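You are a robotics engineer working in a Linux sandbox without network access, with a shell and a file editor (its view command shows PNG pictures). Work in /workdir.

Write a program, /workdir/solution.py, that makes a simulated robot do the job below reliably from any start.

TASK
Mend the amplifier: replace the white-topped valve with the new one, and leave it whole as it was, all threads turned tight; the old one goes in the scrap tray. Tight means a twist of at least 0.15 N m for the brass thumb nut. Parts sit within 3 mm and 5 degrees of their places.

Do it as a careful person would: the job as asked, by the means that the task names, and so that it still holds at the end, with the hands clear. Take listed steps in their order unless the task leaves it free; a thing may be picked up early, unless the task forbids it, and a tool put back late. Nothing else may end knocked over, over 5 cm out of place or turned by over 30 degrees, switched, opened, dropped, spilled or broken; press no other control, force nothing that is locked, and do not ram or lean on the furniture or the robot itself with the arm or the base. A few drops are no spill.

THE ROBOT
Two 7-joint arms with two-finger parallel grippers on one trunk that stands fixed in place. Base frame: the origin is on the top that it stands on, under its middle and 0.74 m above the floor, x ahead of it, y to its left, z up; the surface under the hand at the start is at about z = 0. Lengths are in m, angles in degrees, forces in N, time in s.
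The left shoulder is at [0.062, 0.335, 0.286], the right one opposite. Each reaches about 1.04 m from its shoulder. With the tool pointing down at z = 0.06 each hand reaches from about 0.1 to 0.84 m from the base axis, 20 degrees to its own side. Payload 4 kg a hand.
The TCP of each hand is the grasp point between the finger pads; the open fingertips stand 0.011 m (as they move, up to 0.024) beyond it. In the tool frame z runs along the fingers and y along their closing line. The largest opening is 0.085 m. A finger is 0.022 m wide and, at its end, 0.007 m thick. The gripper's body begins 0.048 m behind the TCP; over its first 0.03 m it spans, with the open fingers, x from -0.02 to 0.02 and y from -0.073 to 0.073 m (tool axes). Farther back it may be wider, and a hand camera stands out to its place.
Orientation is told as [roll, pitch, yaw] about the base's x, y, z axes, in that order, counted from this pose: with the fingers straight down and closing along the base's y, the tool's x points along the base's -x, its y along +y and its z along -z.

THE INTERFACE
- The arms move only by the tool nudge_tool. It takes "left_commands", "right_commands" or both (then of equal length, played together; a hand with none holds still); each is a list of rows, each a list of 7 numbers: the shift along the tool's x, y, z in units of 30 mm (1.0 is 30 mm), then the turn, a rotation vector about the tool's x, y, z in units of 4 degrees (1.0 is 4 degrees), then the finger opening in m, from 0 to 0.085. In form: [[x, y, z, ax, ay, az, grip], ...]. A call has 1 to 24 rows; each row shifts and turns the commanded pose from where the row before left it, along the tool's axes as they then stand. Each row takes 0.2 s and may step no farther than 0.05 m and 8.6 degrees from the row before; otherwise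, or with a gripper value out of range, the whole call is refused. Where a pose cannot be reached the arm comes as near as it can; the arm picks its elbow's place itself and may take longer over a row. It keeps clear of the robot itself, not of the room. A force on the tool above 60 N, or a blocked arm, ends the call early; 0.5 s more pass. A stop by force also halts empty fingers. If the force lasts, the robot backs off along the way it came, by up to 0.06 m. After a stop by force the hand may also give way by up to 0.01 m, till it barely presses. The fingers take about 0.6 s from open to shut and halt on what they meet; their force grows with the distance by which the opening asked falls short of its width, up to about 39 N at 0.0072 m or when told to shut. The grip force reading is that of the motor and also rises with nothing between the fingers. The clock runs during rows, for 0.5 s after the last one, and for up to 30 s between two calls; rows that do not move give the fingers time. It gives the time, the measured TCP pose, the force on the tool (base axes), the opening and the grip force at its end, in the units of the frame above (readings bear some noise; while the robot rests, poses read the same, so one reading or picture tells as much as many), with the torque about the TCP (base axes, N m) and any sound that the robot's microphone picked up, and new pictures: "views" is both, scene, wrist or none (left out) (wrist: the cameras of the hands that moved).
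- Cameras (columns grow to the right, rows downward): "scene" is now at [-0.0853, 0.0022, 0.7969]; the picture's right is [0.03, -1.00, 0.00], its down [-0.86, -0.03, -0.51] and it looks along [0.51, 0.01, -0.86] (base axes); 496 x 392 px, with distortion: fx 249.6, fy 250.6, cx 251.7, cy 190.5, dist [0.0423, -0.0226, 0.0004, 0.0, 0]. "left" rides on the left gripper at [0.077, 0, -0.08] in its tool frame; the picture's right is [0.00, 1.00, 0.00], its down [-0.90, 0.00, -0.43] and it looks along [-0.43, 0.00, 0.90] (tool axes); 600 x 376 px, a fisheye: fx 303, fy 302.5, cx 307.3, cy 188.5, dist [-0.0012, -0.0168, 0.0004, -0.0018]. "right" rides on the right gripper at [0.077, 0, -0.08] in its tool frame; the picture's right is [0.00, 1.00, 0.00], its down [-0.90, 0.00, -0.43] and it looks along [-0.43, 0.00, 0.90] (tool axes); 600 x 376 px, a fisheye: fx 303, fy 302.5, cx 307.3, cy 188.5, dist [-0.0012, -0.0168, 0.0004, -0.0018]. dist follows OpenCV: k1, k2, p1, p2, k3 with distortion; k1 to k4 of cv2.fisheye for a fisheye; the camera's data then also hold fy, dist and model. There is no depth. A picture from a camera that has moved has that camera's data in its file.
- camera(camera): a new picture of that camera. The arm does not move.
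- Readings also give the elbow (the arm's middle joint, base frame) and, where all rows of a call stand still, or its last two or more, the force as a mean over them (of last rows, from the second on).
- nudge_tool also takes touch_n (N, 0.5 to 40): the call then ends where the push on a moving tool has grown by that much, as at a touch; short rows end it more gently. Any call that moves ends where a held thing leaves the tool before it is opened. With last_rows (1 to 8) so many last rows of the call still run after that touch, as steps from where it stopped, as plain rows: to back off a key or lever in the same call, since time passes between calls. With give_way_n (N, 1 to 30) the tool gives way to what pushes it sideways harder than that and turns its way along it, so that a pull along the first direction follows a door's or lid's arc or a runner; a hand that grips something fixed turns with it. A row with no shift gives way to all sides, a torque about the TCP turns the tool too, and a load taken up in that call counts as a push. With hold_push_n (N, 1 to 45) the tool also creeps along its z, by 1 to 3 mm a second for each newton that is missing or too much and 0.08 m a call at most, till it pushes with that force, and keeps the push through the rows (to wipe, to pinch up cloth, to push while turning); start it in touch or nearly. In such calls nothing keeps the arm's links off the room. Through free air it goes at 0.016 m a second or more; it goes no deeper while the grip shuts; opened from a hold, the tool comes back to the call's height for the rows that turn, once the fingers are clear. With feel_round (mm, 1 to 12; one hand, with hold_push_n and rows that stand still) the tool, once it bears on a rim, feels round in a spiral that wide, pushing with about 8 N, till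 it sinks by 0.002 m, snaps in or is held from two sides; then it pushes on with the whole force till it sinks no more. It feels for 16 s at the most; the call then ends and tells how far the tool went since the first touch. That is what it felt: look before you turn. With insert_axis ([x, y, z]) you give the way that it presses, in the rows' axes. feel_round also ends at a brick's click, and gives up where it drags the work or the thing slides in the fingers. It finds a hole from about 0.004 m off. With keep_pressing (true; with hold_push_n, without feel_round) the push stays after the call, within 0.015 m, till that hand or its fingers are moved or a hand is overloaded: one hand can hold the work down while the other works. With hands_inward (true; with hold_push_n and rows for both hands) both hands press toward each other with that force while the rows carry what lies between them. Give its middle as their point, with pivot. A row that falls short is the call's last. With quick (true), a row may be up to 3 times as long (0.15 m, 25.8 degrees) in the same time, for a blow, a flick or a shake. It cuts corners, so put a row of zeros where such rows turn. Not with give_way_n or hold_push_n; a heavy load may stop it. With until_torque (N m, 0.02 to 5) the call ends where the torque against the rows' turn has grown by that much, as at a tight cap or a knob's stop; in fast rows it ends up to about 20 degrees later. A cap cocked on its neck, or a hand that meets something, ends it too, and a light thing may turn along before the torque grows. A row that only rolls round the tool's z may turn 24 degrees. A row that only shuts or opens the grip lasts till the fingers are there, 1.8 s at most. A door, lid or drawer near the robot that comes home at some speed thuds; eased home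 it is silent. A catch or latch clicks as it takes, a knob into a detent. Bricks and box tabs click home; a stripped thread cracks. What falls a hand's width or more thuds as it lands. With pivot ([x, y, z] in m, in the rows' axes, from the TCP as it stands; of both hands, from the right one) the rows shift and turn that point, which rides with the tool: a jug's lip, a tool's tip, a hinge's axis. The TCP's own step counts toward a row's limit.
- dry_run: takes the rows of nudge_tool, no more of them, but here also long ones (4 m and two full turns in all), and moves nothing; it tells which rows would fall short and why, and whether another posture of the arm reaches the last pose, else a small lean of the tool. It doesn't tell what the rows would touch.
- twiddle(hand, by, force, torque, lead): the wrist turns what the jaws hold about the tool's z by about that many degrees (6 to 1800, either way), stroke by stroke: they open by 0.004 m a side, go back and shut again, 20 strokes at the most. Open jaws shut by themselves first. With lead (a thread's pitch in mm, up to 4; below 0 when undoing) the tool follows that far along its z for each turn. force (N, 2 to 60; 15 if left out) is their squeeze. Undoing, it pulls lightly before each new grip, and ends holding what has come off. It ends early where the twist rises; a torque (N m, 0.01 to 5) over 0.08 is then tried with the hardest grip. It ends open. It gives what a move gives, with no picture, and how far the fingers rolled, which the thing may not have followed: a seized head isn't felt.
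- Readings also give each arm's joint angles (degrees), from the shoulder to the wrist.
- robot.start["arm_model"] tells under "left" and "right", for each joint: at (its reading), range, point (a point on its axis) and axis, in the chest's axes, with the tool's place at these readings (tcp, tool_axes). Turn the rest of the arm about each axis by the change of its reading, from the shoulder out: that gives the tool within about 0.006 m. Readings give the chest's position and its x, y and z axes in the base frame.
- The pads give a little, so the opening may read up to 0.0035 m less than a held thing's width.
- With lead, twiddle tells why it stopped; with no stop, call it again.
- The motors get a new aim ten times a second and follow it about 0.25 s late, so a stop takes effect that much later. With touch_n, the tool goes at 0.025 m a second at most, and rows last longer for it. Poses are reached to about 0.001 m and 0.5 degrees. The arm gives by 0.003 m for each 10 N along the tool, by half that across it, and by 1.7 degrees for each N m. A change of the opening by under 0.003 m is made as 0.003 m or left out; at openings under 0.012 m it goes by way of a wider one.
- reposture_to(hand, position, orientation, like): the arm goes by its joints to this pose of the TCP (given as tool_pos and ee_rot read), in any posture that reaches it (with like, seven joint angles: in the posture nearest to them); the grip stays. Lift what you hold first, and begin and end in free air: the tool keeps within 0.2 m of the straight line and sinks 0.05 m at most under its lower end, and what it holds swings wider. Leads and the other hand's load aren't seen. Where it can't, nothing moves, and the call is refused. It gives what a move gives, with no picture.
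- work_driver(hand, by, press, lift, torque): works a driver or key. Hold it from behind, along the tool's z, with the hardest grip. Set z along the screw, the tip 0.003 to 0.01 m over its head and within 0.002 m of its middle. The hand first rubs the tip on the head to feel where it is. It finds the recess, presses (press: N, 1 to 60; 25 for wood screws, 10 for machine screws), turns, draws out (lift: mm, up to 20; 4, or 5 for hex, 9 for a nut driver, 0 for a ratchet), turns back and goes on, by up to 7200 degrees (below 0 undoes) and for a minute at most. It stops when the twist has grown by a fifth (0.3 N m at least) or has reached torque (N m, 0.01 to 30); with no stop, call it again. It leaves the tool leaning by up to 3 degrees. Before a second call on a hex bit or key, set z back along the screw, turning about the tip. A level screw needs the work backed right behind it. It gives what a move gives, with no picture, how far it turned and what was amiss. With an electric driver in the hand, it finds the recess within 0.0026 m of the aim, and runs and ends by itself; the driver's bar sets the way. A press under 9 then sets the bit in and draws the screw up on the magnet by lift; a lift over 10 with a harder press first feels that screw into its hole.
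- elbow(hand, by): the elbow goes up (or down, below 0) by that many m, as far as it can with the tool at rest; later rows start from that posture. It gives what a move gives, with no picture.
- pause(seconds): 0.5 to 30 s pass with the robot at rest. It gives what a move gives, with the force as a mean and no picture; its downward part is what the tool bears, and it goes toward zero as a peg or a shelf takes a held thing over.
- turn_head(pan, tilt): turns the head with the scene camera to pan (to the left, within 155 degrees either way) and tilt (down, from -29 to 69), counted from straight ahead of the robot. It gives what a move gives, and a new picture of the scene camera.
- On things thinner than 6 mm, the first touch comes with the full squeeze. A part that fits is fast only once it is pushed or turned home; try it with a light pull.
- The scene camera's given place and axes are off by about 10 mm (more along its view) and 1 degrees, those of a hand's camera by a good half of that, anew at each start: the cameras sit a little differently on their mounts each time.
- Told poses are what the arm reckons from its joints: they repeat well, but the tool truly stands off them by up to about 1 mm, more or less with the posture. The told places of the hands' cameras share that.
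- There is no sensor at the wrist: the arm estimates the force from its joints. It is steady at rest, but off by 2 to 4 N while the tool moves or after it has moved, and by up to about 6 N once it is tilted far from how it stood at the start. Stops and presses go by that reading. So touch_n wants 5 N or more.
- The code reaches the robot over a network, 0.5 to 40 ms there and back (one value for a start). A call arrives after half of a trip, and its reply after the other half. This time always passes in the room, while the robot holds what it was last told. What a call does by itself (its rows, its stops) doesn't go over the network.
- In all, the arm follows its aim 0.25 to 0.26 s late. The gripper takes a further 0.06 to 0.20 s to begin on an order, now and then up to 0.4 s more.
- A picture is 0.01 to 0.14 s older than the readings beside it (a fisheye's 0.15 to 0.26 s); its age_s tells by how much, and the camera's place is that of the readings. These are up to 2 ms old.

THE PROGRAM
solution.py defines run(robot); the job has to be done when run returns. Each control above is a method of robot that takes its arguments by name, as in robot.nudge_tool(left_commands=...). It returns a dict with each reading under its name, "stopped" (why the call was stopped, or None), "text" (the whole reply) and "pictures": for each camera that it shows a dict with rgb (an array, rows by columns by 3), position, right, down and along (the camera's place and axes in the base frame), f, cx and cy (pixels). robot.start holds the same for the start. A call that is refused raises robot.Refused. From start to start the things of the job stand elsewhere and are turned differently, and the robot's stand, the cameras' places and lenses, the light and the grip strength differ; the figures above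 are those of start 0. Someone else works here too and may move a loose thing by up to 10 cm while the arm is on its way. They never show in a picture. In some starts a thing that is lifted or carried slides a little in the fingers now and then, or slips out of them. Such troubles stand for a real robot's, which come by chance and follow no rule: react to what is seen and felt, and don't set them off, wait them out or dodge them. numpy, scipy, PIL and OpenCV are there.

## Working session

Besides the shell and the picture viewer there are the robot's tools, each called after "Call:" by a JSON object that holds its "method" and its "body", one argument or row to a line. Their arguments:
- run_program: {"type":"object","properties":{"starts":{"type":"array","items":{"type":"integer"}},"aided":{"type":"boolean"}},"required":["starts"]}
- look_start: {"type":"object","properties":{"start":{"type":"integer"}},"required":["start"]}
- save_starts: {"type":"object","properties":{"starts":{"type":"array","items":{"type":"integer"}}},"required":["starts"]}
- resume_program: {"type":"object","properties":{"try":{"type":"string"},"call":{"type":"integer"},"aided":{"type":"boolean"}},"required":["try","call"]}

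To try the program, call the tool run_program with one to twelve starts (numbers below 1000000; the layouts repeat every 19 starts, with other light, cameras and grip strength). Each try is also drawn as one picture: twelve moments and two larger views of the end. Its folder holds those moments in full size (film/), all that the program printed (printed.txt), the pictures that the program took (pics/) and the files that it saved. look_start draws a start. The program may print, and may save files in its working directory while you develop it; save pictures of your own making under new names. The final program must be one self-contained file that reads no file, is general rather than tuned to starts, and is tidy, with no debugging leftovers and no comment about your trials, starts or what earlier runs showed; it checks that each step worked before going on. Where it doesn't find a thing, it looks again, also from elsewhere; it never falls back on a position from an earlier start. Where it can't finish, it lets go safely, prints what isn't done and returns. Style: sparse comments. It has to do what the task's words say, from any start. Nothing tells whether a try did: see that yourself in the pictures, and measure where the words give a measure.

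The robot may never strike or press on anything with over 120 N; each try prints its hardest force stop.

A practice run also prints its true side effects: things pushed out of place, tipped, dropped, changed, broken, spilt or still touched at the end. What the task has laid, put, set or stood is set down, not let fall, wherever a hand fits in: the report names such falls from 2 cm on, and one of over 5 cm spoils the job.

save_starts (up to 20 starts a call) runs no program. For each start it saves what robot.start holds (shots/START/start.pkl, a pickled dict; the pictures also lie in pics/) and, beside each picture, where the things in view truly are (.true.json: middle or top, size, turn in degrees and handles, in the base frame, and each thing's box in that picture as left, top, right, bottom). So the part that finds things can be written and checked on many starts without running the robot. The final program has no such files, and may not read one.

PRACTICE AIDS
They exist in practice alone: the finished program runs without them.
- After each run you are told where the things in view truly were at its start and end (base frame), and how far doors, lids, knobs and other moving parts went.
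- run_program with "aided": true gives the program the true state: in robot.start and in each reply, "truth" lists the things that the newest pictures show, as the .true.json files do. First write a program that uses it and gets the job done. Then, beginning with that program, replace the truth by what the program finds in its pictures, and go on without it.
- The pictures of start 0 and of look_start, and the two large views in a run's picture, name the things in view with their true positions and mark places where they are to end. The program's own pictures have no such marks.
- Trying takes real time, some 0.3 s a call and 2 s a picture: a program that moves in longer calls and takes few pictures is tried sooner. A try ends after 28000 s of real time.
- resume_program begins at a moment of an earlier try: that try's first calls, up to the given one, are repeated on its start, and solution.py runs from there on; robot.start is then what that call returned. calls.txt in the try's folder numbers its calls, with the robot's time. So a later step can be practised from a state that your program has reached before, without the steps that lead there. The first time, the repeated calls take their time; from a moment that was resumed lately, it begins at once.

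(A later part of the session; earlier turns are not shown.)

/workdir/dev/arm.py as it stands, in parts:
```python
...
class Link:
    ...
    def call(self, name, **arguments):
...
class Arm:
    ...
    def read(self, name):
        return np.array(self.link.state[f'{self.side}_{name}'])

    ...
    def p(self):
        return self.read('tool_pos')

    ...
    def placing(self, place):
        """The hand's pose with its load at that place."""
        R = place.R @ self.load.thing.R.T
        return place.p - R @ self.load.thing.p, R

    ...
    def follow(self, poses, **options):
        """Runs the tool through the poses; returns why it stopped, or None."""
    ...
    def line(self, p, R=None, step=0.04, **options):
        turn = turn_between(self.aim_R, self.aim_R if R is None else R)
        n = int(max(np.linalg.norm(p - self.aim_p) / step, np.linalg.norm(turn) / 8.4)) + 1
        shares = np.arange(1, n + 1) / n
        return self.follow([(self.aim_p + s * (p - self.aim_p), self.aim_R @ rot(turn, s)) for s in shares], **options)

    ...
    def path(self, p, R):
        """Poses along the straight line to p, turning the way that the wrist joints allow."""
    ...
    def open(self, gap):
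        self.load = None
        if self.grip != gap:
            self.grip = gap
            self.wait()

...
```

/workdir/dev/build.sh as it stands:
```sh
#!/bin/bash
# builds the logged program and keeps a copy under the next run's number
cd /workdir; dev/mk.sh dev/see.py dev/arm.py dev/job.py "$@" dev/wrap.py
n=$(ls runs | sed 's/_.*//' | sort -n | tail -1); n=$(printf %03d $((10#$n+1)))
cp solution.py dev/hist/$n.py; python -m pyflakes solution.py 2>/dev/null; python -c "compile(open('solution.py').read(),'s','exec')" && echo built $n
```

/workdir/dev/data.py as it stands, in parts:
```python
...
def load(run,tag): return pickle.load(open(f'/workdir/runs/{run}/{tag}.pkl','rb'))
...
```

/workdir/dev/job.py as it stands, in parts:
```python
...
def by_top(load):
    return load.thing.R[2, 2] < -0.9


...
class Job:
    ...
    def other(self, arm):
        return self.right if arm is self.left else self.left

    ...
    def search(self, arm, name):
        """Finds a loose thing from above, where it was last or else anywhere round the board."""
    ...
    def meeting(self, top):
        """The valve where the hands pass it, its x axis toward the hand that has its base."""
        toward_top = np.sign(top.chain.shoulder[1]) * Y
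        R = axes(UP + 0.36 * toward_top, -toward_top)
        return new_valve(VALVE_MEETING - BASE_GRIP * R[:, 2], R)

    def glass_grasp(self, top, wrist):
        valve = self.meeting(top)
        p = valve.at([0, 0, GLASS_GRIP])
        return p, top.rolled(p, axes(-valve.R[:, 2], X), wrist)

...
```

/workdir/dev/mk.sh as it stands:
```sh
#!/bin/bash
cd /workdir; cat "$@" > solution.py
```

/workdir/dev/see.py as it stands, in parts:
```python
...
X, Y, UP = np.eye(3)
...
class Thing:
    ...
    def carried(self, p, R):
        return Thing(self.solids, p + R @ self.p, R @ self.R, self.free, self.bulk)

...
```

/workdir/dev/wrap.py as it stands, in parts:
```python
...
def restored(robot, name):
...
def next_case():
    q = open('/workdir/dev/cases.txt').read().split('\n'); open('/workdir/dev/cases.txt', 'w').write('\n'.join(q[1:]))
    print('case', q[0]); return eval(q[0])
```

```bash
cd /workdir && cat dev/lg.sh; cat dev/snap.py; ls dev/snaps | head -50; grep -n "^1[5-9][0-9] \|^2[0-4][0-9] " runs/075_start124/log.txt | cut -c1-190 | sed -n 8,95p
```

```text
#!/bin/bash
# lg.sh run [from to] : notes only, or the calls from..to
f=/workdir/runs/$1/log.txt
if [ -z "$2" ]; then awk '/^[0-9]+ /{n=$1; if ($0 ~ /heard|left the tool|above 60|blocked/) print substr($0,1,60) " ..." substr($0,length($0)-60); next} /^        T/{next} {print "[" n "] " $0}' $f | cut -c1-200
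else awk -v a=$2 -v b=$3 '/^[0-9]+ /{n=$1} n>=a && n<=b' $f | sed -e 's/the force on the tool changed by as much as was.*/TOUCH/' -e 's/ q\[[^]]*\]//' | cut -c1-${4:-210}; fi
exec(open('/workdir/dev/rp.py').read())
run,n=sys.argv[1],int(sys.argv[2]); j=job_at(run,n)
P=lambda t:(t.p,t.R)
d=dict(board=P(j.board),amp=P(j.amp),plain={k:getattr(j,k) for k in ('socket','stand','nut_out')},loose={k:P(t) for k,t in j.loose.items()},
       arms=[(a.camera.mount,a.camera.gain,a.load and (a.load.name,P(a.load.thing),a.load.width)) for a in j.link.arms])
pickle.dump(d,open(f'/workdir/dev/snaps/{run}_{n}.pkl','wb')); print(d['loose'].keys(),d['plain'],[a[2] for a in d['arms']])
026_start103_107.pkl
026_start105_105.pkl
052_start110_130.pkl
052_start113_133.pkl
052_start116_121.pkl
052_start119_134.pkl
052_start120_127.pkl
211:157  sight_amplifier.look_round.look.picture L 
216:158 316.1 take_valve.reach_for.open.wait L1  [271.0,40.7,208.6] [0.1,-0.3,35.3] F[-0.6,-0.3,0.3] g44.5 q[30,16,-30,110,10,57,80] 
217:159 318.3 take_valve.reach_for.cross.travel L8  [271.3,6.1,209.2] [0.2,-0.1,90.3] F[-0.8,-0.6,0.0] g44.5 q[42,18,-19,105,7,58,26] 
218:160 319.0 take_valve.reach_for.cross.travel L1  [271.1,6.7,190.3] [0.2,-0.2,90.1] F[-1.5,-0.4,0.5] g44.5 q[42,20,-19,107,8,55,25] 
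219:161 319.7 reach_for.cross.travel.arrive L1  [271.3,7.0,191.1] [-0.4,0.1,90.1] F[-1.9,-0.4,0.3] g44.5 q[42,19,-19,108,8,54,25] 
220:162 323.2 take_old_valve.take_valve.reach_for.feel L14 {'touch_n': 7} [271.1,6.7,121.7] [-0.3,0.1,90.1] F[-0.2,-0.5,2.1] g44.5 q[46,26,-15,113,10,42,23] 
221:163 324.8 take_valve.take.shut.wait L1  [271.1,6.6,121.6] [-0.2,0.1,90.2] F[-1.9,-0.8,2.1] g28.9 q[45,26,-15,113,10,42,23] 
222:164 326.8 take_old_valve.take_valve.back_off.move L7  [271.6,6.9,142.0] [-0.3,0.1,90.2] F[0.3,-1.2,0.6] g28.9 q[45,24,-16,112,9,45,24] heard: pop
224:165 328.9 take_old_valve.take_valve.back_off.move L8  [270.2,6.7,251.9] [-0.3,0.1,90.2] F[-0.1,1.2,-0.3] g28.9 q[42,15,-18,101,5,65,27] 
226:166 329.6 inspect.cross.rise.move L1  [270.1,6.9,260.1] [-0.3,0.1,90.2] F[-0.5,0.8,0.0] g28.9 q[42,14,-18,100,5,66,28] 
228:167 332.3 hold_level.inspect.cross.travel L11  [330.1,15.0,290.7] [-19.6,5.1,14.3] F[0.7,1.9,-0.1] g28.9 q[12,9,-29,105,-13,54,131] 
230:168 333.5 hold_level.inspect.open.wait R1  [213.6,-272.9,775.3] [-47.1,-32.8,83.2] F[0.6,-2.5,0.2] g55.9 q[19,-28,0,48,-1,105,-130] 
231:169 337.2 hold_level.inspect.cross.swing R {'like': '[50,-3,0,108,0,75,-70]'} [240.0,-113.8,314.9] [0.1,-0.1,159.4] F[0.4,-1.4,-0.8] g55.9 q[42,-3,-7,108,-0,75,-70] 
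232:170 340.9 hold_level.inspect.cross.travel R15  [330.4,-59.4,271.7] [-1.1,-70.2,91.1] F[1.8,-5.1,0.6] g56.4 q[8,23,15,138,-79,79,-19] 
233:171 341.9 hold_level.inspect.look.picture R {'seconds': 0.5} [330.2,-58.4,271.7] [-1.0,-70.2,91.1] F[2.0,-5.0,0.7] g55.9 q[8,23,15,138,-79,79,-19] 
234:172  hold_level.inspect.look.picture R 
235:173 344.9 scrap_old_valve.hold_level.inspect.travel L12  [329.1,14.5,291.0] [5.2,19.5,106.1] F[0.6,1.6,0.4] g28.9 q[21,8,-19,106,-16,55,43] 
237:174 345.9 hold_level.inspect.look.picture R {'seconds': 0.5} [330.2,-58.4,271.6] [-1.0,-70.2,91.0] F[2.0,-5.0,0.7] g55.9 q[8,23,15,138,-79,79,-19] 
239:175  hold_level.inspect.look.picture R 
240:176 348.9 scrap_old_valve.hold_level.inspect.travel L12  [329.6,14.8,289.9] [19.3,-4.7,-165.6] F[2.1,1.2,0.4] g28.9 q[29,7,-10,106,-17,55,-46] 
242:177 349.9 hold_level.inspect.look.picture R {'seconds': 0.5} [330.2,-58.4,271.6] [-1.0,-70.2,91.0] F[2.1,-5.1,0.6] g55.9 q[8,23,15,138,-79,79,-19] 
244:178  hold_level.inspect.look.picture R 
245:179 352.9 scrap_old_valve.hold_level.inspect.travel L12  [329.6,14.4,290.8] [-5.0,-19.2,-74.3] F[1.0,1.2,0.3] g28.9 q[36,7,-2,106,-18,56,-134] 
247:180 353.9 hold_level.inspect.look.picture R {'seconds': 0.5} [330.2,-58.4,271.6] [-1.0,-70.2,91.0] F[2.0,-5.0,0.6] g55.9 q[8,23,15,138,-79,79,-19] 
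248:181  hold_level.inspect.look.picture R 
251:182 354.7 scrap_old_valve.hold_level.pass_down.move R1  [329.3,-48.8,270.1] [-2.4,-70.3,92.4] F[3.1,-4.4,-0.3] g55.9 q[9,24,14,138,-82,78,-18] 
252:183 357.1 scrap_old_valve.hold_level.pass_down.feel R9 {'touch_n': 7} [329.6,-11.2,256.1] [-2.3,-70.3,92.4] F[4.1,-4.7,0.6] g55.9 q[14,26,11,138,-90,75,-16] 
253:184 358.7 pass_down.take.shut.wait R1  [329.9,-11.5,256.2] [-2.4,-70.3,92.3] F[5.4,-4.5,1.0] g31.7 q[14,26,11,139,-90,75,-16] 
255:185 359.8 hold_level.pass_down.open.wait L1  [329.4,14.5,290.6] [-5.1,-19.2,-74.2] F[0.5,1.3,0.2] g55.9 q[36,7,-2,106,-18,56,-134] 
256:186 360.7 hold_level.pass_down.back_off.move L2  [329.7,19.9,304.7] [-5.1,-19.2,-74.1] F[1.0,1.2,0.3] g55.9 q[35,6,-2,104,-18,58,-134] 
257:187 362.8 scrap_old_valve.hold_level.back_off.move L4  [328.2,34.8,347.1] [-5.1,-19.2,-74.2] F[0.9,1.9,1.3] g55.9 q[34,3,-1,100,-17,67,-135] 
258:188 365.2 hold_level.use.park.swing L {'like': '[50,-3,0,108,0,75,-135]'} [240.0,113.4,315.1] [0.0,0.1,-95.1] F[-0.5,-0.6,1.0] g55.9 q[40,-3,-9,108,-0,75,-134] 
259:189 368.5 hold_level.use.park.swing L {'like': '[20,-28,0,48,0,105,-134]'} [213.0,272.3,775.6] [45.6,-35.1,-80.7] F[2.4,-1.0,1.1] g55.9 q[18,-28,0,48,-2,105,-133] 
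260:190 372.8 search.look_round.cross.travel R18  [234.2,247.4,245.3] [-0.2,0.1,163.6] F[0.3,-1.7,-1.0] g31.7 q[80,44,16,54,-11,84,-84] 
262:191 373.9 search.look_round.look.picture R {'seconds': 0.5} [234.3,247.3,245.5] [-0.2,0.0,163.6] F[0.3,-1.7,-1.0] g31.7 q[80,44,16,54,-11,84,-83] 
263:192  search.look_round.look.picture R 
264:193 379.2 search.look_round.cross.travel R24  [234.6,247.2,245.3] [0.3,-0.2,-16.6] F[1.8,-1.5,0.1] g31.7 q[64,45,-23,53,16,84,82] 
266:194 380.3 search.look_round.look.picture R {'seconds': 0.5} [234.7,246.8,245.6] [0.3,-0.2,-16.7] F[1.8,-1.6,0.1] g31.7 q[64,45,-22,53,16,84,81] 
267:195  search.look_round.look.picture R 
271:196 383.7 scrap_old_valve.touch_down.cross.travel R10  [233.3,260.9,241.2] [0.0,0.0,-90.0] F[0.2,-1.2,-2.2] g31.7 q[71,46,-8,49,6,85,14] 
273:197 385.1 scrap_old_valve.touch_down.cross.travel R4  [234.6,261.5,88.5] [0.0,0.0,-89.9] F[1.2,-1.4,0.1] g31.7 q[71,53,-6,64,5,63,13] 
275:198 387.2 scrap_old_valve.touch_down.feel R8 {'touch_n': 7} [234.5,261.8,47.8] [-0.1,-0.1,-89.9] F[-0.2,-1.5,-0.2] g31.7 q[71,56,-6,65,6,59,13] 
277:199 389.6 scrap_old_valve.touch_down.feel R14 {'touch_n': 7} [234.6,262.2,42.5] [-0.1,-0.1,-89.9] F[0.2,-1.9,0.8] g31.7 q[71,57,-6,65,6,58,13] stopped in row 9 (right hand): the force on
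279:200 391.1 scrap_old_valve.touch_down.feel R11 {'touch_n': 7} [234.2,261.6,42.6] [-0.1,-0.1,-89.9] F[0.4,-1.9,1.0] g31.7 q[71,57,-6,65,6,58,13] stopped in row 5 (right hand): the force on
280:201 392.1 scrap_old_valve.look.picture R {'seconds': 0.5} [234.2,261.5,42.6] [-0.1,-0.1,-89.9] F[0.3,-2.2,0.6] g31.7 q[71,57,-6,65,6,58,13] 
281:202  scrap_old_valve.look.picture R 
283:203 393.1 scrap_old_valve.open.wait R1  [234.2,261.5,42.5] [-0.1,-0.1,-89.9] F[0.3,-2.1,0.4] g40.0 q[71,57,-6,65,6,58,13] 
285:204 394.8 scrap_old_valve.back_off.move R6  [234.1,261.2,121.8] [-0.1,-0.1,-89.9] F[-0.4,-1.0,-1.2] g40.0 q[70,51,-7,61,6,68,13] 
286:205 395.8 scrap_old_valve.look.picture R {'seconds': 0.5} [234.1,261.5,121.9] [-0.1,-0.1,-89.9] F[-0.4,-0.8,-1.0] g40.0 q[70,51,-7,61,6,68,13] 
287:206  scrap_old_valve.look.picture R 
289:207 397.2 look_round.cross.rise.move R4  [235.0,261.4,209.6] [-0.1,0.0,-89.9] F[0.3,-0.5,-2.6] g40.0 q[70,47,-7,53,5,80,14] 
290:208 400.1 search.look_round.cross.travel R11  [256.5,-147.5,209.5] [0.3,0.2,-45.8] F[0.4,-2.2,-0.4] g40.0 q[28,2,-15,124,1,53,91] 
291:209 401.1 search.look_round.look.picture R {'seconds': 0.5} [256.5,-147.4,209.5] [0.2,0.1,-45.8] F[0.4,-2.3,-0.5] g40.0 q[28,2,-15,124,1,53,91] 
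292:210  search.look_round.look.picture R 
293:211 406.5 search.look_round.cross.travel R24  [256.9,-147.7,209.5] [-0.1,-0.1,134.1] F[-0.6,-0.6,0.5] g40.0 q[33,2,-9,124,0,53,-89] 
294:212 407.6 search.look_round.look.picture R {'seconds': 0.5} [256.8,-147.7,209.3] [0.0,-0.1,134.3] F[-0.7,-0.6,0.5] g40.0 q[33,2,-9,124,0,53,-88] 
295:213  search.look_round.look.picture R 
300:214 409.5 take_valve.take_lying_valve.open.wait R1  [256.8,-147.7,209.3] [0.0,-0.1,134.3] F[-0.7,-0.7,0.5] g43.9 q[33,2,-9,124,0,53,-88] 
301:215 413.4 take_valve.take_lying_valve.cross.travel R17  [183.7,-177.7,209.2] [-0.1,-24.7,-100.7] F[-1.7,-0.9,-1.7] g43.9 q[42,12,-23,120,11,73,8] 
302:216 414.9 take_valve.take_lying_valve.cross.travel R3  [183.2,-177.7,100.5] [-0.1,-25.0,-100.9] F[-0.3,-1.2,-0.5] g43.9 q[47,28,-20,128,18,52,-2] 
303:217 415.9 take_valve.take_lying_valve.look.picture R {'seconds': 0.5} [183.4,-177.6,100.8] [-0.1,-24.9,-100.9] F[-0.4,-1.3,-0.5] g43.9 q[47,28,-20,128,18,52,-2] 
304:218  take_valve.take_lying_valve.look.picture R 
309:219 417.4 fit_new_valve.take_valve.take_lying_valve.move R1  [181.5,-190.7,73.2] [-0.1,-25.1,-100.4] F[0.2,-1.6,-1.9] g43.9 q[48,31,-18,132,22,46,-4] 
310:220 418.1 take_valve.take_lying_valve.move.arrive R1  [181.9,-187.9,74.5] [-0.1,-24.9,-100.4] F[0.6,-1.6,-1.1] g43.9 q[48,31,-18,131,21,46,-4] 
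311:221 418.9 take_valve.take_lying_valve.move.arrive R1  [181.2,-189.1,74.3] [0.4,-24.7,-100.1] F[0.2,-1.5,-1.2] g43.9 q[48,31,-18,132,22,45,-5] 
312:222 421.6 fit_new_valve.take_valve.take_lying_valve.feel R11 {'touch_n': 7} [178.4,-206.4,37.8] [0.4,-24.7,-100.1] F[-1.0,-0.8,-1.2] g43.9 q[50,36,-14,136,27,36,-10] 
313:223 422.7 take_lying_valve.take.shut.wait R1  [178.5,-205.9,37.8] [0.4,-24.7,-100.1] F[-0.7,-0.8,-0.7] g31.7 q[50,36,-14,136,27,36,-10] 
315:224 424.0 take_valve.take_lying_valve.back_off.move R4  [181.3,-189.4,74.4] [0.4,-24.7,-100.1] F[-1.2,-1.1,-0.8] g31.7 q[48,31,-18,132,22,45,-5] 
317:225 426.0 present.cross.rise.move R7  [180.6,-191.3,240.5] [0.4,-24.6,-100.1] F[-0.8,0.6,-0.9] g31.7 q[40,7,-24,119,10,79,11] 
319:226 431.1 fit_new_valve.present.cross.travel R23  [328.5,-13.3,249.1] [178.7,-79.9,-88.3] F[3.7,-7.4,-0.7] g31.7 q[-4,61,-8,137,-89,92,18] 
321:227 434.9 fit_new_valve.present.cross.swing L {'like': '[50,-3,0,108,0,75,-73]'} [240.0,112.7,315.2] [0.0,0.0,-156.5] F[1.4,0.1,1.7] g55.9 q[44,-3,-6,108,-0,75,-73] 
322:228 440.2 fit_new_valve.present.cross.travel L24  [326.3,34.6,335.9] [-17.3,7.5,21.3] F[0.9,0.8,1.9] g55.9 q[33,4,-3,100,-17,66,127] 
323:229 440.9 fit_new_valve.present.cross.travel L1  [330.1,31.9,337.3] [-19.2,5.2,14.5] F[1.2,1.0,1.7] g55.9 q[32,4,-3,100,-18,65,135] 
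324:230 441.6 fit_new_valve.present.pass_up.travel L1  [328.3,30.1,337.1] [-19.1,5.2,14.4] F[1.4,1.2,1.4] g55.9 q[33,4,-3,100,-17,65,135] 
325:231 444.2 fit_new_valve.present.pass_up.feel L10 {'touch_n': 7} [327.7,14.3,292.1] [-19.1,5.2,14.4] F[1.1,1.3,2.5] g55.9 q[34,7,-5,105,-18,56,135] 
326:232 445.3 pass_up.take.shut.wait L1  [327.4,14.5,292.0] [-19.1,4.8,14.5] F[0.9,1.5,2.0] g28.3 q[34,7,-5,106,-18,56,134] 
327:233 446.4 present.pass_up.open.wait R1  [328.1,-13.3,249.3] [179.4,-79.8,-88.9] F[3.7,-7.3,-0.4] g55.9 q[-4,61,-8,137,-88,92,18] 
328:234 447.8 present.pass_up.back_off.move R4  [328.8,-63.1,240.6] [179.3,-79.9,-88.9] F[2.9,-6.7,0.2] g55.9 q[-11,62,-4,136,-79,94,17] 
329:235 448.5 line_up_key.inspect.cross.travel L1  [329.7,14.9,290.6] [-19.1,4.9,14.4] F[0.7,1.1,1.7] g28.3 q[34,7,-5,106,-18,56,135] 
331:236 450.0 line_up_key.inspect.cross.travel R5  [328.0,-60.0,272.2] [0.0,-70.6,90.4] F[3.2,-6.0,0.7] g55.9 q[-1,23,4,138,-79,75,-20] 
332:237 451.1 line_up_key.inspect.look.picture R {'seconds': 0.5} [328.2,-60.0,272.2] [-0.2,-70.6,90.6] F[3.2,-6.0,0.7] g55.9 q[-2,23,4,138,-79,75,-20] 
333:238  line_up_key.inspect.look.picture R 
334:239 454.2 fit_new_valve.line_up_key.inspect.travel L12  [329.9,14.7,290.1] [5.5,19.3,106.0] F[0.5,0.4,1.0] g28.3 q[39,7,2,106,-20,56,47] 
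336:240 455.2 line_up_key.inspect.look.picture R {'seconds': 0.5} [328.2,-60.0,272.2] [-0.2,-70.6,90.6] F[3.3,-6.0,0.6] g55.9 q[-2,23,4,138,-79,75,-20] 
338:241  line_up_key.inspect.look.picture R 
339:242 458.2 fit_new_valve.line_up_key.inspect.travel L12  [329.9,14.7,290.1] [19.3,-5.1,-165.7] F[1.3,0.8,0.8] g28.3 q[45,7,8,106,-20,56,-42] 
341:243 459.2 line_up_key.inspect.look.picture R {'seconds': 0.5} [328.2,-60.0,272.2] [-0.2,-70.6,90.6] F[3.4,-6.0,0.6] g55.9 q[-2,23,4,138,-79,75,-20] 
343:244  line_up_key.inspect.look.picture R 
```

```bash
cd /workdir && cat dev/rp.py; time python dev/snap.py 075_start124 164; time python dev/snap.py 075_start127 224; grep -n "^22[3-8] " runs/075_start127/log.txt | cut -c1-190
```

```text
# replay helpers: the job object of a run as it stood at a call, using that run's own solution
exec(open('/workdir/dev/off.py').read())
import os,glob
note=lambda *a:None
def job_at(run,n):
    src=open(f'/workdir/runs/{run}/solution.py').read() if os.path.exists(f'/workdir/runs/{run}/solution.py') else open(f'/workdir/dev/hist/{run[:3]}.py').read()
    g={'note':lambda *a:None,'print':lambda *a:None}; exec(src.split('# ======== dev wrapper')[0],g)
    old=g['Job'](Fake(run,n))
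    try:
        for st in ['survey','remove_nut','remove_cage','scrap_old_valve','fit_new_valve','square_new_valve','refit_cage','refit_nut','finish','withdraw']:
            if hasattr(old,st): old.attempt(getattr(old,st))
    except End: pass
    j=Job(Fake(run,n)); j.link.state=old.link.state
    j.board=new_board(old.board.p,old.board.yaw); j.amp=new_amplifier(old.amp.p,old.amp.yaw)
    for k in ('socket','stand','nut_out'): setattr(j,k,getattr(old,k,None))
    def conv(name,t):
        new={'nut':lambda:new_nut(t.p),'cage':lambda:new_cage(t.p,0),'tray':lambda:new_tray(t.p,0)}.get(name,lambda:new_valve(t.p,t.R))()
        new.p,new.R=t.p,t.R
        return new
    j.loose={k:conv(k,t) for k,t in old.loose.items()}
    for a,b in zip(j.link.arms,old.link.arms):
        a.camera.mount,a.camera.gain=b.camera.mount,b.camera.gain
        if b.load: a.load=Load(b.load.name,conv(b.load.name,b.load.thing),b.load.width)
    return j
def look_at(run,n,j=None):
    t=tape(run); j=j or job_at(run,n-1); arm=getattr(j,t[n][1]['camera']); j.link.state=state_at(t,n)
    v=view_at(t,n,j)
    return j,(v.without([arm.carried]) if arm.load else v)
def grid(ims,c):
    while len(ims)%c: ims.append(ims[0]*0)
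    cv2.imwrite('/workdir/v/a.png',np.vstack([np.hstack(ims[i:i+c]) for i in range(0,len(ims),c)]))
def snapjob(name):
    d=pickle.load(open(f'/workdir/dev/snaps/{name}.pkl','rb')); j=Job(Fake(name.rsplit('_',1)[0],1))
    j.board=new_board(d['board'][0],0); j.board.R=d['board'][1]; j.amp=new_amplifier(d['amp'][0],0); j.amp.R=d['amp'][1]
    for a,(m,g,_) in zip(j.link.arms,d['arms']): a.camera.mount,a.camera.gain=m,g
    for k,(p,R) in d['loose'].items():
        t={'nut':lambda:new_nut(p),'cage':lambda:new_cage(p,0),'tray':lambda:new_tray(p,0)}.get(k,lambda:new_valve(p,R))(); t.p,t.R=p,R; j.loose[k]=t
    return j
def wire(im,v,thing,k,boxes,col=(0,255,0)):
    for b in boxes:
        lo,hi=b.min(0),b.max(0)
        for i in range(3):
            for s in itertools.product((0,1),repeat=2):
                a=np.zeros(3); o=[x for x in range(3) if x!=i]
                for x,ss in zip(o,s): a[x]=(lo,hi)[ss][x]
                pts=np.repeat(a[None],12,0); pts[:,i]=np.linspace(lo[i],hi[i],12)
                cv2.polylines(im,[np.round((v.project(thing.at(pts))+0.5)*k-0.5).astype(np.int32)],False,col,1)
dict_keys(['tray', 'new valve', 'nut', 'cage']) {'socket': array([-0.   , -0.034, -0.   ]), 'stand': array([0.377, 0.241, 0.009]), 'nut_out': 6.0} [('old valve', (array([-0.0003,  0.    ,  0.0666]), array([[-0.0009,  1.    ,  0.0017],
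       [ 1.    ,  0.0009, -0.    ],
       [-0.    ,  0.0017, -1.    ]])), 0.0287), None]
dict_keys(['tray', 'nut', 'cage']) {'socket': array([-0.   , -0.034, -0.   ]), 'stand': array([0.3773, 0.0902, 0.009 ]), 'nut_out': 6.0} [None, ('new valve', (array([0.0226, 0.    , 0.0086]), array([[-0.2026,  0.0007, -0.9793],
       [-0.0035, -1.    , -0.    ],
       [-0.9792,  0.0034,  0.2026]])), 0.032)]
320:223 418.0 take_lying_valve.take.shut.wait R1  [311.4,-350.4,38.5] [-0.2,-9.4,-152.0] F[-0.4,-0.8,-1.0] g31.6 q[6,31,8,134,0,23,28] 
322:224 419.3 take_valve.take_lying_valve.back_off.move R4  [317.5,-347.6,78.3] [-0.2,-9.4,-152.0] F[0.0,-1.0,-2.2] g31.6 q[8,24,9,132,1,33,28] 
324:225 421.2 present.cross.rise.move R7  [316.7,-348.5,240.8] [-0.2,-9.3,-152.1] F[-0.5,0.3,-2.9] g31.6 q[9,4,9,116,4,68,26] 
326:226 425.4 fit_new_valve.present.cross.travel R18  [331.1,-14.1,251.6] [0.2,-82.1,89.3] F[0.3,-0.3,-7.4] g31.6 q[8,40,9,141,-92,88,0] 
328:227 429.1 fit_new_valve.present.cross.swing L {'like': '[50,-3,0,108,0,75,-74]'} [240.0,113.6,314.6] [-0.1,0.0,-156.6] F[-0.6,-0.8,-0.8] g56.4 q[42,-3,-7,108,-0,75,-73] 
330:228 434.5 fit_new_valve.present.cross.travel L24  [327.2,34.7,336.1] [-17.5,7.6,21.4] F[-1.5,-0.2,-0.3] g56.4 q[32,4,-4,100,-17,66,127] 
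real	0m17.953s
user	0m17.898s
sys	0m0.232s

real	0m18.638s
user	0m18.659s
sys	0m0.196s
```

```bash
cd /workdir && cat > dev/e21.py <<'EOF'

def experiment(robot):
    snap, up, share = next_case()
    job = restored(robot, snap); arm = job.holder
    if up:
        arm.line(arm.aim_p + up * UP)
    if share:
        if by_top(arm.load): poses = arm.path(*job.glass_grasp(arm, 135))
        else: poses = arm.path(*arm.placing(job.meeting(job.other(arm))))
        k = int(share * len(poses))
        arm.follow(poses[:k])
    name = arm.load.name
    print('held at', (arm.carried.middle - job.amp.p).round(3))
    arm.open(0.06)
    r = job.link.call('pause', seconds=4); print(r['text'][-200:])
    arm.line(np.r_[arm.aim_p[:2], 0.3])
    r2 = job.link.call('camera', camera=arm.side); r = job.link.call('camera', camera='scene')
    for t in r['truth'] + r2['truth']:
        if 'valve' in t['name']: print(t['name'], (np.array(t['centre']) - job.amp.p).round(3), t['yaw'], t['tilt'])
EOF
dev/build.sh dev/e21.py; cat > dev/cases.txt <<'EOF'
('075_start124_164', 0.03, 0)
('075_start124_164', 0.11, 0)
('075_start124_164', 0.118, 0.6)
('075_start127_224', 0.163, 0)
('075_start127_224', 0.163, 0.5)
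('075_start127_224', 0.163, 0.75)
('075_start127_224', 0.163, 1.0)
EOF
```

```text
built 076
```

Call:
{"method": "resume_program", "body": {
  "try": "075_start124",
  "call": 164,
  "aided": true
}}

```text
start 124: the program ran to its end; ended at 335 s after 6 calls; force stops 0; side effects: none; picture: runs/076_start124/film.png
truly, at the start (base frame, m): black valve cage middle [0.271, 0.04, 0.105], turned -90.0 degrees; valve middle [0.271, 0.074, 0.097], turned -90.0 degrees; valve middle [0.173, -0.228, 0.024], turned 177.0 degrees; brass thumb nut middle [0.271, 0.04, 0.152], turned -90.0 degrees; white-topped valve middle [0.271, 0.006, 0.097], turned -90.0 degrees; scrap tray top [0.235, 0.245, 0.013], turned -90.0 degrees; amplifier leaflet middle [0.549, 0.0, 0.133], turned -87.0 degrees; valve amplifier middle [0.299, 0.04, 0.084], turned -90.0 degrees; blue parts board middle [0.295, 0.04, 0.013], turned -90.0 degrees; scrap tray middle [0.235, 0.245, 0.021], turned -90.0 degrees
truly, at the end (base frame, m): black valve cage middle [0.377, 0.241, 0.049], turned -90.0 degrees; valve middle [0.271, 0.074, 0.097], turned -90.0 degrees; valve middle [0.173, -0.228, 0.024], turned 177.0 degrees; brass thumb nut middle [0.345, -0.151, 0.016], turned -13.0 degrees; white-topped valve middle [0.271, 0.006, 0.098], turned -90.0 degrees; scrap tray top [0.235, 0.245, 0.013], turned -90.0 degrees; valve amplifier middle [0.299, 0.04, 0.084], turned -90.0 degrees; blue parts board middle [0.295, 0.04, 0.013], turned -90.0 degrees; amplifier leaflet middle [0.549, 0.0, 0.133], turned -87.0 degrees; scrap tray middle [0.235, 0.245, 0.021], turned -90.0 degrees
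case ('075_start124_164', 0.03, 0)
held at [ 0.    -0.034  0.147]
.5, 48.0, -1.2, 105.0, -130.5]
right_elbow: [-0.125, -0.3989, 0.657]
chest position: [0.0, -0.0002, 0.2859]
chest axes: [[1.0, 0.0, 0.0], [0.0, 1.0, 0.0], [0.0, 0.0, 1.0]]
head pan, tilt: [17.6, 68.8]
black valve cage [0.106 0.2   0.049] -90.0 0
valve [0.    0.033 0.097] -90.0 0
valve [-0.098 -0.269  0.024] 177.0 95
white-topped valve [ 0.    -0.035  0.098] -90.0 0
valve amplifier [ 0.028 -0.001  0.084] -90.0 0
black valve cage [0.106 0.2   0.049] -90.0 0
valve [0.    0.033 0.097] -90.0 0
valve [-0.098 -0.269  0.024] 177.0 95
white-topped valve [ 0.    -0.035  0.098] -90.0 0
valve amplifier [ 0.028 -0.001  0.084] -90.0 0
```

Call:
{"method": "resume_program", "body": {
  "try": "075_start124",
  "call": 164,
  "aided": true
}}

```text
start 124: the program ran to its end; ended at 335 s after 6 calls; force stops 0; side effects: amp valve worn was dropped, not set down; picture: runs/077_start124/film.png
truly, at the start (base frame, m): black valve cage middle [0.271, 0.04, 0.105], turned -90.0 degrees; valve middle [0.271, 0.074, 0.097], turned -90.0 degrees; valve middle [0.173, -0.228, 0.024], turned 177.0 degrees; brass thumb nut middle [0.271, 0.04, 0.152], turned -90.0 degrees; white-topped valve middle [0.271, 0.006, 0.097], turned -90.0 degrees; scrap tray top [0.235, 0.245, 0.013], turned -90.0 degrees; amplifier leaflet middle [0.549, 0.0, 0.133], turned -87.0 degrees; valve amplifier middle [0.299, 0.04, 0.084], turned -90.0 degrees; blue parts board middle [0.295, 0.04, 0.013], turned -90.0 degrees; scrap tray middle [0.235, 0.245, 0.021], turned -90.0 degrees
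truly, at the end (base frame, m): black valve cage middle [0.377, 0.241, 0.049], turned -90.0 degrees; valve middle [0.271, 0.074, 0.097], turned -90.0 degrees; valve middle [0.173, -0.228, 0.024], turned 177.0 degrees; brass thumb nut middle [0.345, -0.151, 0.016], turned -13.0 degrees; white-topped valve middle [0.271, 0.006, 0.098], turned -86.0 degrees; scrap tray top [0.235, 0.245, 0.013], turned -90.0 degrees; valve amplifier middle [0.299, 0.04, 0.084], turned -90.0 degrees; blue parts board middle [0.295, 0.04, 0.013], turned -90.0 degrees; amplifier leaflet middle [0.549, 0.0, 0.133], turned -87.0 degrees; scrap tray middle [0.235, 0.245, 0.021], turned -90.0 degrees
case ('075_start124_164', 0.11, 0)
held at [ 0.    -0.034  0.227]
5, 48.0, -1.2, 105.0, -130.5]
right_elbow: [-0.1251, -0.399, 0.6571]
chest position: [0.0, -0.0002, 0.2859]
chest axes: [[1.0, 0.0, 0.0], [0.0, 1.0, 0.0], [0.0, 0.0, 1.0]]
head pan, tilt: [17.6, 68.8]
black valve cage [0.106 0.2   0.049] -90.0 0
valve [0.    0.033 0.097] -90.0 0
valve [-0.098 -0.269  0.024] 177.0 95
white-topped valve [ 0.    -0.035  0.098] -86.0 0
valve amplifier [ 0.028 -0.001  0.084] -90.0 0
black valve cage [0.106 0.2   0.049] -90.0 0
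valve [0.    0.033 0.097] -90.0 0
valve [-0.098 -0.269  0.024] 177.0 95
white-topped valve [ 0.    -0.035  0.098] -86.0 0
valve amplifier [ 0.028 -0.001  0.084] -90.0 0
```

Call:
{"method": "resume_program", "body": {
  "try": "075_start124",
  "call": 164,
  "aided": true
}}

```text
start 124: the program ran to its end; ended at 336 s after 7 calls; force stops 0; side effects: amp valve worn was dropped, not set down; picture: runs/078_start124/film.png
truly, at the start (base frame, m): black valve cage middle [0.271, 0.04, 0.105], turned -90.0 degrees; valve middle [0.271, 0.074, 0.097], turned -90.0 degrees; valve middle [0.173, -0.228, 0.024], turned 177.0 degrees; brass thumb nut middle [0.271, 0.04, 0.152], turned -90.0 degrees; white-topped valve middle [0.271, 0.006, 0.097], turned -90.0 degrees; scrap tray top [0.235, 0.245, 0.013], turned -90.0 degrees; amplifier leaflet middle [0.549, 0.0, 0.133], turned -87.0 degrees; valve amplifier middle [0.299, 0.04, 0.084], turned -90.0 degrees; blue parts board middle [0.295, 0.04, 0.013], turned -90.0 degrees; scrap tray middle [0.235, 0.245, 0.021], turned -90.0 degrees
truly, at the end (base frame, m): black valve cage middle [0.377, 0.241, 0.049], turned -90.0 degrees; valve middle [0.271, 0.074, 0.097], turned -90.0 degrees; valve middle [0.173, -0.228, 0.024], turned 177.0 degrees; brass thumb nut middle [0.345, -0.151, 0.016], turned -13.0 degrees; white-topped valve middle [0.299, 0.036, 0.083], turned 111.0 degrees; scrap tray top [0.235, 0.245, 0.013], turned -90.0 degrees; valve amplifier middle [0.299, 0.04, 0.084], turned -90.0 degrees; blue parts board middle [0.295, 0.04, 0.013], turned -90.0 degrees; amplifier leaflet middle [0.549, 0.0, 0.133], turned -87.0 degrees; scrap tray middle [0.235, 0.245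, 0.021], turned -90.0 degrees
case ('075_start124_164', 0.118, 0.6)
held at [ 0.032 -0.034  0.251]
5, 48.0, -1.2, 105.0, -130.5]
right_elbow: [-0.1249, -0.3989, 0.657]
chest position: [0.0, -0.0002, 0.2859]
chest axes: [[1.0, 0.0, 0.0], [0.0, 1.0, 0.0], [0.0, 0.0, 1.0]]
head pan, tilt: [17.6, 68.8]
black valve cage [0.106 0.2   0.049] -90.0 0
valve [0.    0.033 0.097] -90.0 0
valve [-0.098 -0.269  0.024] 177.0 95
white-topped valve [ 0.028 -0.005  0.083] 111.0 99
valve amplifier [ 0.028 -0.001  0.084] -90.0 0
black valve cage [0.106 0.2   0.049] -90.0 0
valve [0.    0.033 0.097] -90.0 0
valve [-0.098 -0.269  0.024] 177.0 95
white-topped valve [ 0.028 -0.005  0.083] 111.0 99
valve amplifier [ 0.028 -0.001  0.084] -90.0 0
```

Call:
{"method": "resume_program", "body": {
  "try": "075_start127",
  "call": 224,
  "aided": true
}}

```text
start 127: the program ran to its end; ended at 428 s after 6 calls; force stops 0; side effects: none; picture: runs/079_start127/film.png
truly, at the start (base frame, m): black valve cage middle [0.271, -0.11, 0.105], turned -90.0 degrees; valve middle [0.271, -0.076, 0.097], turned -90.0 degrees; valve middle [0.292, -0.354, 0.025], turned -151.0 degrees; brass thumb nut middle [0.271, -0.11, 0.152], turned -90.0 degrees; white-topped valve middle [0.271, -0.144, 0.097], turned -90.0 degrees; scrap tray top [0.235, 0.095, 0.013], turned -90.0 degrees; valve amplifier middle [0.299, -0.11, 0.084], turned -90.0 degrees; amplifier leaflet middle [0.546, -0.141, 0.133], turned -88.0 degrees
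truly, at the end (base frame, m): black valve cage middle [0.379, 0.091, 0.049], turned -90.0 degrees; valve middle [0.271, -0.076, 0.097], turned -90.0 degrees; valve middle [0.344, -0.479, 0.015], turned -77.0 degrees; brass thumb nut middle [0.363, -0.287, 0.016], turned -6.0 degrees; white-topped valve middle [0.234, 0.096, 0.028], turned 16.0 degrees; scrap tray top [0.235, 0.095, 0.013], turned -90.0 degrees; valve amplifier middle [0.299, -0.11, 0.084], turned -90.0 degrees; amplifier leaflet middle [0.546, -0.141, 0.133], turned -88.0 degrees; blue parts board middle [0.295, -0.11, 0.013], turned -90.0 degrees
case ('075_start127_224', 0.163, 0)
held at [ 0.028 -0.247  0.227]
4.1, 9.1, 116.4, 3.8, 68.0, 26.1]
right_elbow: [0.092, -0.3301, 0.705]
chest position: [-0.0, -0.0, 0.2858]
chest axes: [[1.0, 0.0, 0.0], [0.0, 1.0, 0.0], [0.0, 0.0, 1.0]]
head pan, tilt: [-5.2, 63.6]
black valve cage [0.108 0.201 0.049] -90.0 0
valve [-0.     0.034  0.097] -90.0 0
valve [ 0.073 -0.369  0.015] -77.0 93
white-topped valve [-0.037  0.206  0.028] 16.0 93
valve amplifier [0.028 0.    0.084] -90.0 0
black valve cage [0.108 0.201 0.049] -90.0 0
valve [-0.     0.034  0.097] -90.0 0
valve [ 0.073 -0.369  0.015] -77.0 93
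white-topped valve [-0.037  0.206  0.028] 16.0 93
valve amplifier [0.028 0.    0.084] -90.0 0
```

Call:
{"method": "resume_program", "body": {
  "try": "075_start127",
  "call": 224,
  "aided": true
}}

```text
start 127: the program ran to its end; ended at 430 s after 7 calls; force stops 0; side effects: none; picture: runs/080_start127/film.png
truly, at the start (base frame, m): black valve cage middle [0.271, -0.11, 0.105], turned -90.0 degrees; valve middle [0.271, -0.076, 0.097], turned -90.0 degrees; valve middle [0.292, -0.354, 0.025], turned -151.0 degrees; brass thumb nut middle [0.271, -0.11, 0.152], turned -90.0 degrees; white-topped valve middle [0.271, -0.144, 0.097], turned -90.0 degrees; scrap tray top [0.235, 0.095, 0.013], turned -90.0 degrees; valve amplifier middle [0.299, -0.11, 0.084], turned -90.0 degrees; amplifier leaflet middle [0.546, -0.141, 0.133], turned -88.0 degrees
truly, at the end (base frame, m): black valve cage middle [0.379, 0.091, 0.049], turned -90.0 degrees; valve middle [0.271, -0.076, 0.097], turned -90.0 degrees; valve middle [0.269, -0.139, 0.084], turned -38.0 degrees; brass thumb nut middle [0.363, -0.287, 0.016], turned -6.0 degrees; white-topped valve middle [0.234, 0.096, 0.028], turned 16.0 degrees; scrap tray top [0.235, 0.095, 0.013], turned -90.0 degrees; valve amplifier middle [0.299, -0.11, 0.084], turned -90.0 degrees; blue parts board middle [0.295, -0.11, 0.013], turned -90.0 degrees; amplifier leaflet middle [0.546, -0.141, 0.133], turned -88.0 degrees; scrap tray middle [0.235, 0.095, 0.021], turned -90.0 degrees; pickup leaflet middle [0.58, 0.52, 0.853], turned -90.0 degrees
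case ('075_start127_224', 0.163, 0.5)
held at [ 0.032 -0.059  0.248]
 13.9, 108.0, -39.0, 92.8, 13.4]
right_elbow: [0.272, -0.3269, 0.6491]
chest position: [-0.0, -0.0, 0.2858]
chest axes: [[1.0, 0.0, 0.0], [0.0, 1.0, 0.0], [0.0, 0.0, 1.0]]
head pan, tilt: [-5.2, 63.6]
black valve cage [0.108 0.201 0.049] -90.0 0
valve [-0.     0.034  0.097] -90.0 0
valve [-0.002 -0.029  0.084] -38.0 94
white-topped valve [-0.037  0.206  0.028] 16.0 93
valve amplifier [0.028 0.    0.084] -90.0 0
black valve cage [0.108 0.201 0.049] -90.0 0
valve [-0.     0.034  0.097] -90.0 0
valve [-0.002 -0.029  0.084] -38.0 94
white-topped valve [-0.037  0.206  0.028] 16.0 93
valve amplifier [0.028 0.    0.084] -90.0 0
```

Call:
{"method": "resume_program", "body": {
  "try": "075_start127",
  "call": 224,
  "aided": true
}}

```text
start 127: the program ran to its end; ended at 431 s after 7 calls; force stops 0; side effects: none; picture: runs/081_start127/film.png
truly, at the start (base frame, m): black valve cage middle [0.271, -0.11, 0.105], turned -90.0 degrees; valve middle [0.271, -0.076, 0.097], turned -90.0 degrees; valve middle [0.292, -0.354, 0.025], turned -151.0 degrees; brass thumb nut middle [0.271, -0.11, 0.152], turned -90.0 degrees; white-topped valve middle [0.271, -0.144, 0.097], turned -90.0 degrees; scrap tray top [0.235, 0.095, 0.013], turned -90.0 degrees; valve amplifier middle [0.299, -0.11, 0.084], turned -90.0 degrees; amplifier leaflet middle [0.546, -0.141, 0.133], turned -88.0 degrees
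truly, at the end (base frame, m): black valve cage middle [0.379, 0.091, 0.049], turned -90.0 degrees; valve middle [0.271, -0.076, 0.097], turned -90.0 degrees; valve middle [0.302, -0.101, 0.082], turned 18.0 degrees; brass thumb nut middle [0.363, -0.287, 0.016], turned -6.0 degrees; white-topped valve middle [0.234, 0.096, 0.028], turned 16.0 degrees; scrap tray top [0.235, 0.095, 0.013], turned -90.0 degrees; valve amplifier middle [0.299, -0.11, 0.084], turned -90.0 degrees; blue parts board middle [0.295, -0.11, 0.013], turned -90.0 degrees; amplifier leaflet middle [0.546, -0.141, 0.133], turned -88.0 degrees; scrap tray middle [0.235, 0.095, 0.021], turned -90.0 degrees; pickup leaflet middle [0.58, 0.52, 0.853], turned -90.0 degrees
case ('075_start127_224', 0.163, 0.75)
held at [0.043 0.021 0.257]
.3, 12.7, 119.0, -58.1, 91.8, 4.7]
right_elbow: [0.31, -0.328, 0.6241]
chest position: [-0.0, -0.0, 0.2858]
chest axes: [[1.0, 0.0, 0.0], [0.0, 1.0, 0.0], [0.0, 0.0, 1.0]]
head pan, tilt: [-5.2, 63.6]
black valve cage [0.108 0.201 0.049] -90.0 0
valve [-0.     0.034  0.097] -90.0 0
valve [0.031 0.009 0.082] 18.0 96
white-topped valve [-0.037  0.206  0.028] 16.0 93
valve amplifier [0.028 0.    0.084] -90.0 0
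black valve cage [0.108 0.201 0.049] -90.0 0
valve [-0.     0.034  0.097] -90.0 0
valve [0.031 0.009 0.082] 18.0 96
white-topped valve [-0.037  0.206  0.028] 16.0 93
valve amplifier [0.028 0.    0.084] -90.0 0
```

Call:
{"method": "resume_program", "body": {
  "try": "075_start127",
  "call": 224,
  "aided": true
}}

```text
start 127: the program ran to its end; ended at 432 s after 7 calls; force stops 0; side effects: none; picture: runs/082_start127/film.png
truly, at the start (base frame, m): black valve cage middle [0.271, -0.11, 0.105], turned -90.0 degrees; valve middle [0.271, -0.076, 0.097], turned -90.0 degrees; valve middle [0.292, -0.354, 0.025], turned -151.0 degrees; brass thumb nut middle [0.271, -0.11, 0.152], turned -90.0 degrees; white-topped valve middle [0.271, -0.144, 0.097], turned -90.0 degrees; scrap tray top [0.235, 0.095, 0.013], turned -90.0 degrees; valve amplifier middle [0.299, -0.11, 0.084], turned -90.0 degrees; amplifier leaflet middle [0.546, -0.141, 0.133], turned -88.0 degrees
truly, at the end (base frame, m): black valve cage middle [0.379, 0.091, 0.049], turned -90.0 degrees; valve middle [0.271, -0.076, 0.097], turned -90.0 degrees; valve middle [0.327, 0.146, 0.024], turned 14.0 degrees; brass thumb nut middle [0.363, -0.287, 0.016], turned -6.0 degrees; white-topped valve middle [0.234, 0.096, 0.028], turned 16.0 degrees; scrap tray top [0.235, 0.095, 0.013], turned -90.0 degrees; valve amplifier middle [0.299, -0.11, 0.084], turned -90.0 degrees; blue parts board middle [0.295, -0.11, 0.013], turned -90.0 degrees; scrap tray middle [0.235, 0.095, 0.021], turned -90.0 degrees; amplifier leaflet middle [0.546, -0.141, 0.133], turned -88.0 degrees; pickup leaflet middle [0.58, 0.52, 0.853], turned -90.0 degrees
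case ('075_start127_224', 0.163, 1.0)
held at [0.061 0.117 0.265]
8, 8.9, 140.2, -91.8, 87.3, -0.9]
right_elbow: [0.328, -0.295, 0.6091]
chest position: [-0.0, -0.0, 0.2858]
chest axes: [[1.0, 0.0, 0.0], [0.0, 1.0, 0.0], [0.0, 0.0, 1.0]]
head pan, tilt: [-5.2, 63.6]
black valve cage [0.108 0.201 0.049] -90.0 0
valve [-0.     0.034  0.097] -90.0 0
valve [0.056 0.256 0.024] 14.0 93
white-topped valve [-0.037  0.206  0.028] 16.0 93
valve amplifier [0.028 0.    0.084] -90.0 0
black valve cage [0.108 0.201 0.049] -90.0 0
valve [-0.     0.034  0.097] -90.0 0
valve [0.056 0.256 0.024] 14.0 93
white-topped valve [-0.037  0.206  0.028] 16.0 93
valve amplifier [0.028 0.    0.084] -90.0 0
```

```bash
cd /workdir && cat > dev/t50.py <<'EOF'
import glob,re,os
for f in sorted(glob.glob('/workdir/runs/0[0-9][0-9]_start*/log.txt')):
    run=f.split('/')[-2]
    if int(run[:3]) not in (20,21,22,23,24,25,26,52,75): continue
    L=open(f).read().split('\n'); last=None; calls=[]
    for l in L:
        m=re.match(r'(\d+) ([\d.]+) (\S+) ',l)
        if m:
            calls.append(l)
            if 'shut' in m[3]: last=(float(m[2]),m[3],l)
        if l.startswith('TROUBLE') and 'slipped' in l:
            m=re.match(r'(\d+) ([\d.]+) (\S+) ',calls[-1]); p=re.search(r'\[(-?[\d.]+,-?[\d.]+,-?[\d.]+)\]',calls[-1].split('}')[-1]); p0=re.search(r'\[(-?[\d.]+,-?[\d.]+,-?[\d.]+)\]',last[2])
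            print(run,m[1],l[8:25],round(float(m[2])-last[0],1),m[3],p0[1],'->',p[1])
EOF
python dev/t50.py; ls runs | sed 's/_.*//' | uniq -c | awk '$1>1'
```

```text
020_start11 348 the nut slipped o 1.9 sight_amplifier.cross.rise.move 359.4,-234.5,36.5 -> 359.4,-235.3,198.2
020_start8 185 the new valve sli 2.6 present.cross.rise.move 141.3,-205.6,30.7 -> 135.6,-200.9,161.1
020_start9 86 the nut slipped o 9.8 set_down.cross.rise.move 219.8,-8.4,175.1 -> 220.0,-7.0,204.5
020_start9 202 the new valve sli 3.1 present.cross.rise.move 257.2,-359.5,29.6 -> 259.1,-350.3,221.2
022_start9 133 the cage slipped  2.1 remove_cage.take_cage.back_off.move 221.4,-9.9,146.6 -> 221.2,-10.7,169.5
024_start7 213 the new valve sli 2.8 present.cross.rise.move 167.7,-187.9,38.2 -> 158.2,-180.9,176.0
024_start9 378 the nut slipped o 1.3 look_round.cross.rise.move 349.1,-168.4,36.3 -> 348.9,-167.9,122.7
026_start102 405 the nut slipped o 1.4 look_round.cross.rise.move 346.9,-152.1,36.7 -> 346.7,-150.9,134.7
026_start103 106 the nut slipped o 15.2 set_down.touch_down.cross.travel 271.6,39.9,176.0 -> 329.2,-105.8,209.8
026_start108 311 the cage slipped  3.8 refit_cage.take_cage.back_off.move 377.0,90.4,91.3 -> 376.9,91.0,201.3
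026_start108 376 the nut slipped o 3.1 sight_amplifier.look_round.cross.travel 355.7,-285.2,36.4 -> 354.1,-280.8,244.7
052_start112 105 the nut slipped o 14.7 set_down.touch_down.cross.travel 321.4,-10.5,177.2 -> 397.2,-202.4,208.6
052_start112 423 the nut slipped o 1.7 look_round.cross.rise.move 427.8,-239.7,36.2 -> 427.3,-240.3,164.2
052_start113 132 the cage slipped  3.5 remove_cage.take_cage.back_off.move 220.4,-10.4,146.6 -> 220.7,-10.5,256.1
052_start113 152 the cage slipped  3.1 remove_cage.take_cage.back_off.move 220.8,-9.7,146.0 -> 220.5,-10.0,236.9
052_start115 134 the cage slipped  7.1 set_down.touch_down.cross.travel 321.0,90.4,146.2 -> 427.7,289.2,156.7
052_start117 108 the nut slipped o 17.1 set_down.touch_down.cross.travel 220.6,-11.1,175.4 -> 296.1,-201.4,128.4
052_start117 378 the nut slipped o 1.4 look_round.cross.rise.move 246.2,-248.5,35.7 -> 246.6,-248.6,140.5
052_start119 133 the cage slipped  3.1 remove_cage.take_cage.back_off.move 320.3,-9.0,146.5 -> 320.8,-8.6,224.8
052_start120 126 the cage slipped  3.2 remove_cage.take_cage.back_off.move 221.1,-10.5,145.7 -> 221.3,-10.4,235.1
075_start122 106 the nut slipped o 12.2 set_down.touch_down.cross.travel 271.1,40.7,175.9 -> 298.7,-29.7,209.2
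075_start129 126 the cage slipped  2.3 remove_cage.back_off.move 271.5,39.1,146.4 -> 272.0,38.6,169.2
075_start132 341 the cage slipped  4.6 refit_cage.cross.rise.move 326.7,190.6,91.0 -> 325.3,191.4,255.4
075_start132 397 the cage slipped  2.8 refit_cage.stand_cage.move 323.2,231.2,73.5 -> 322.9,231.7,163.2
      6 012
      2 014
      2 016
      2 017
      4 018
      4 019
      8 020
      6 022
      9 024
     12 026
     12 052
     12 075
```

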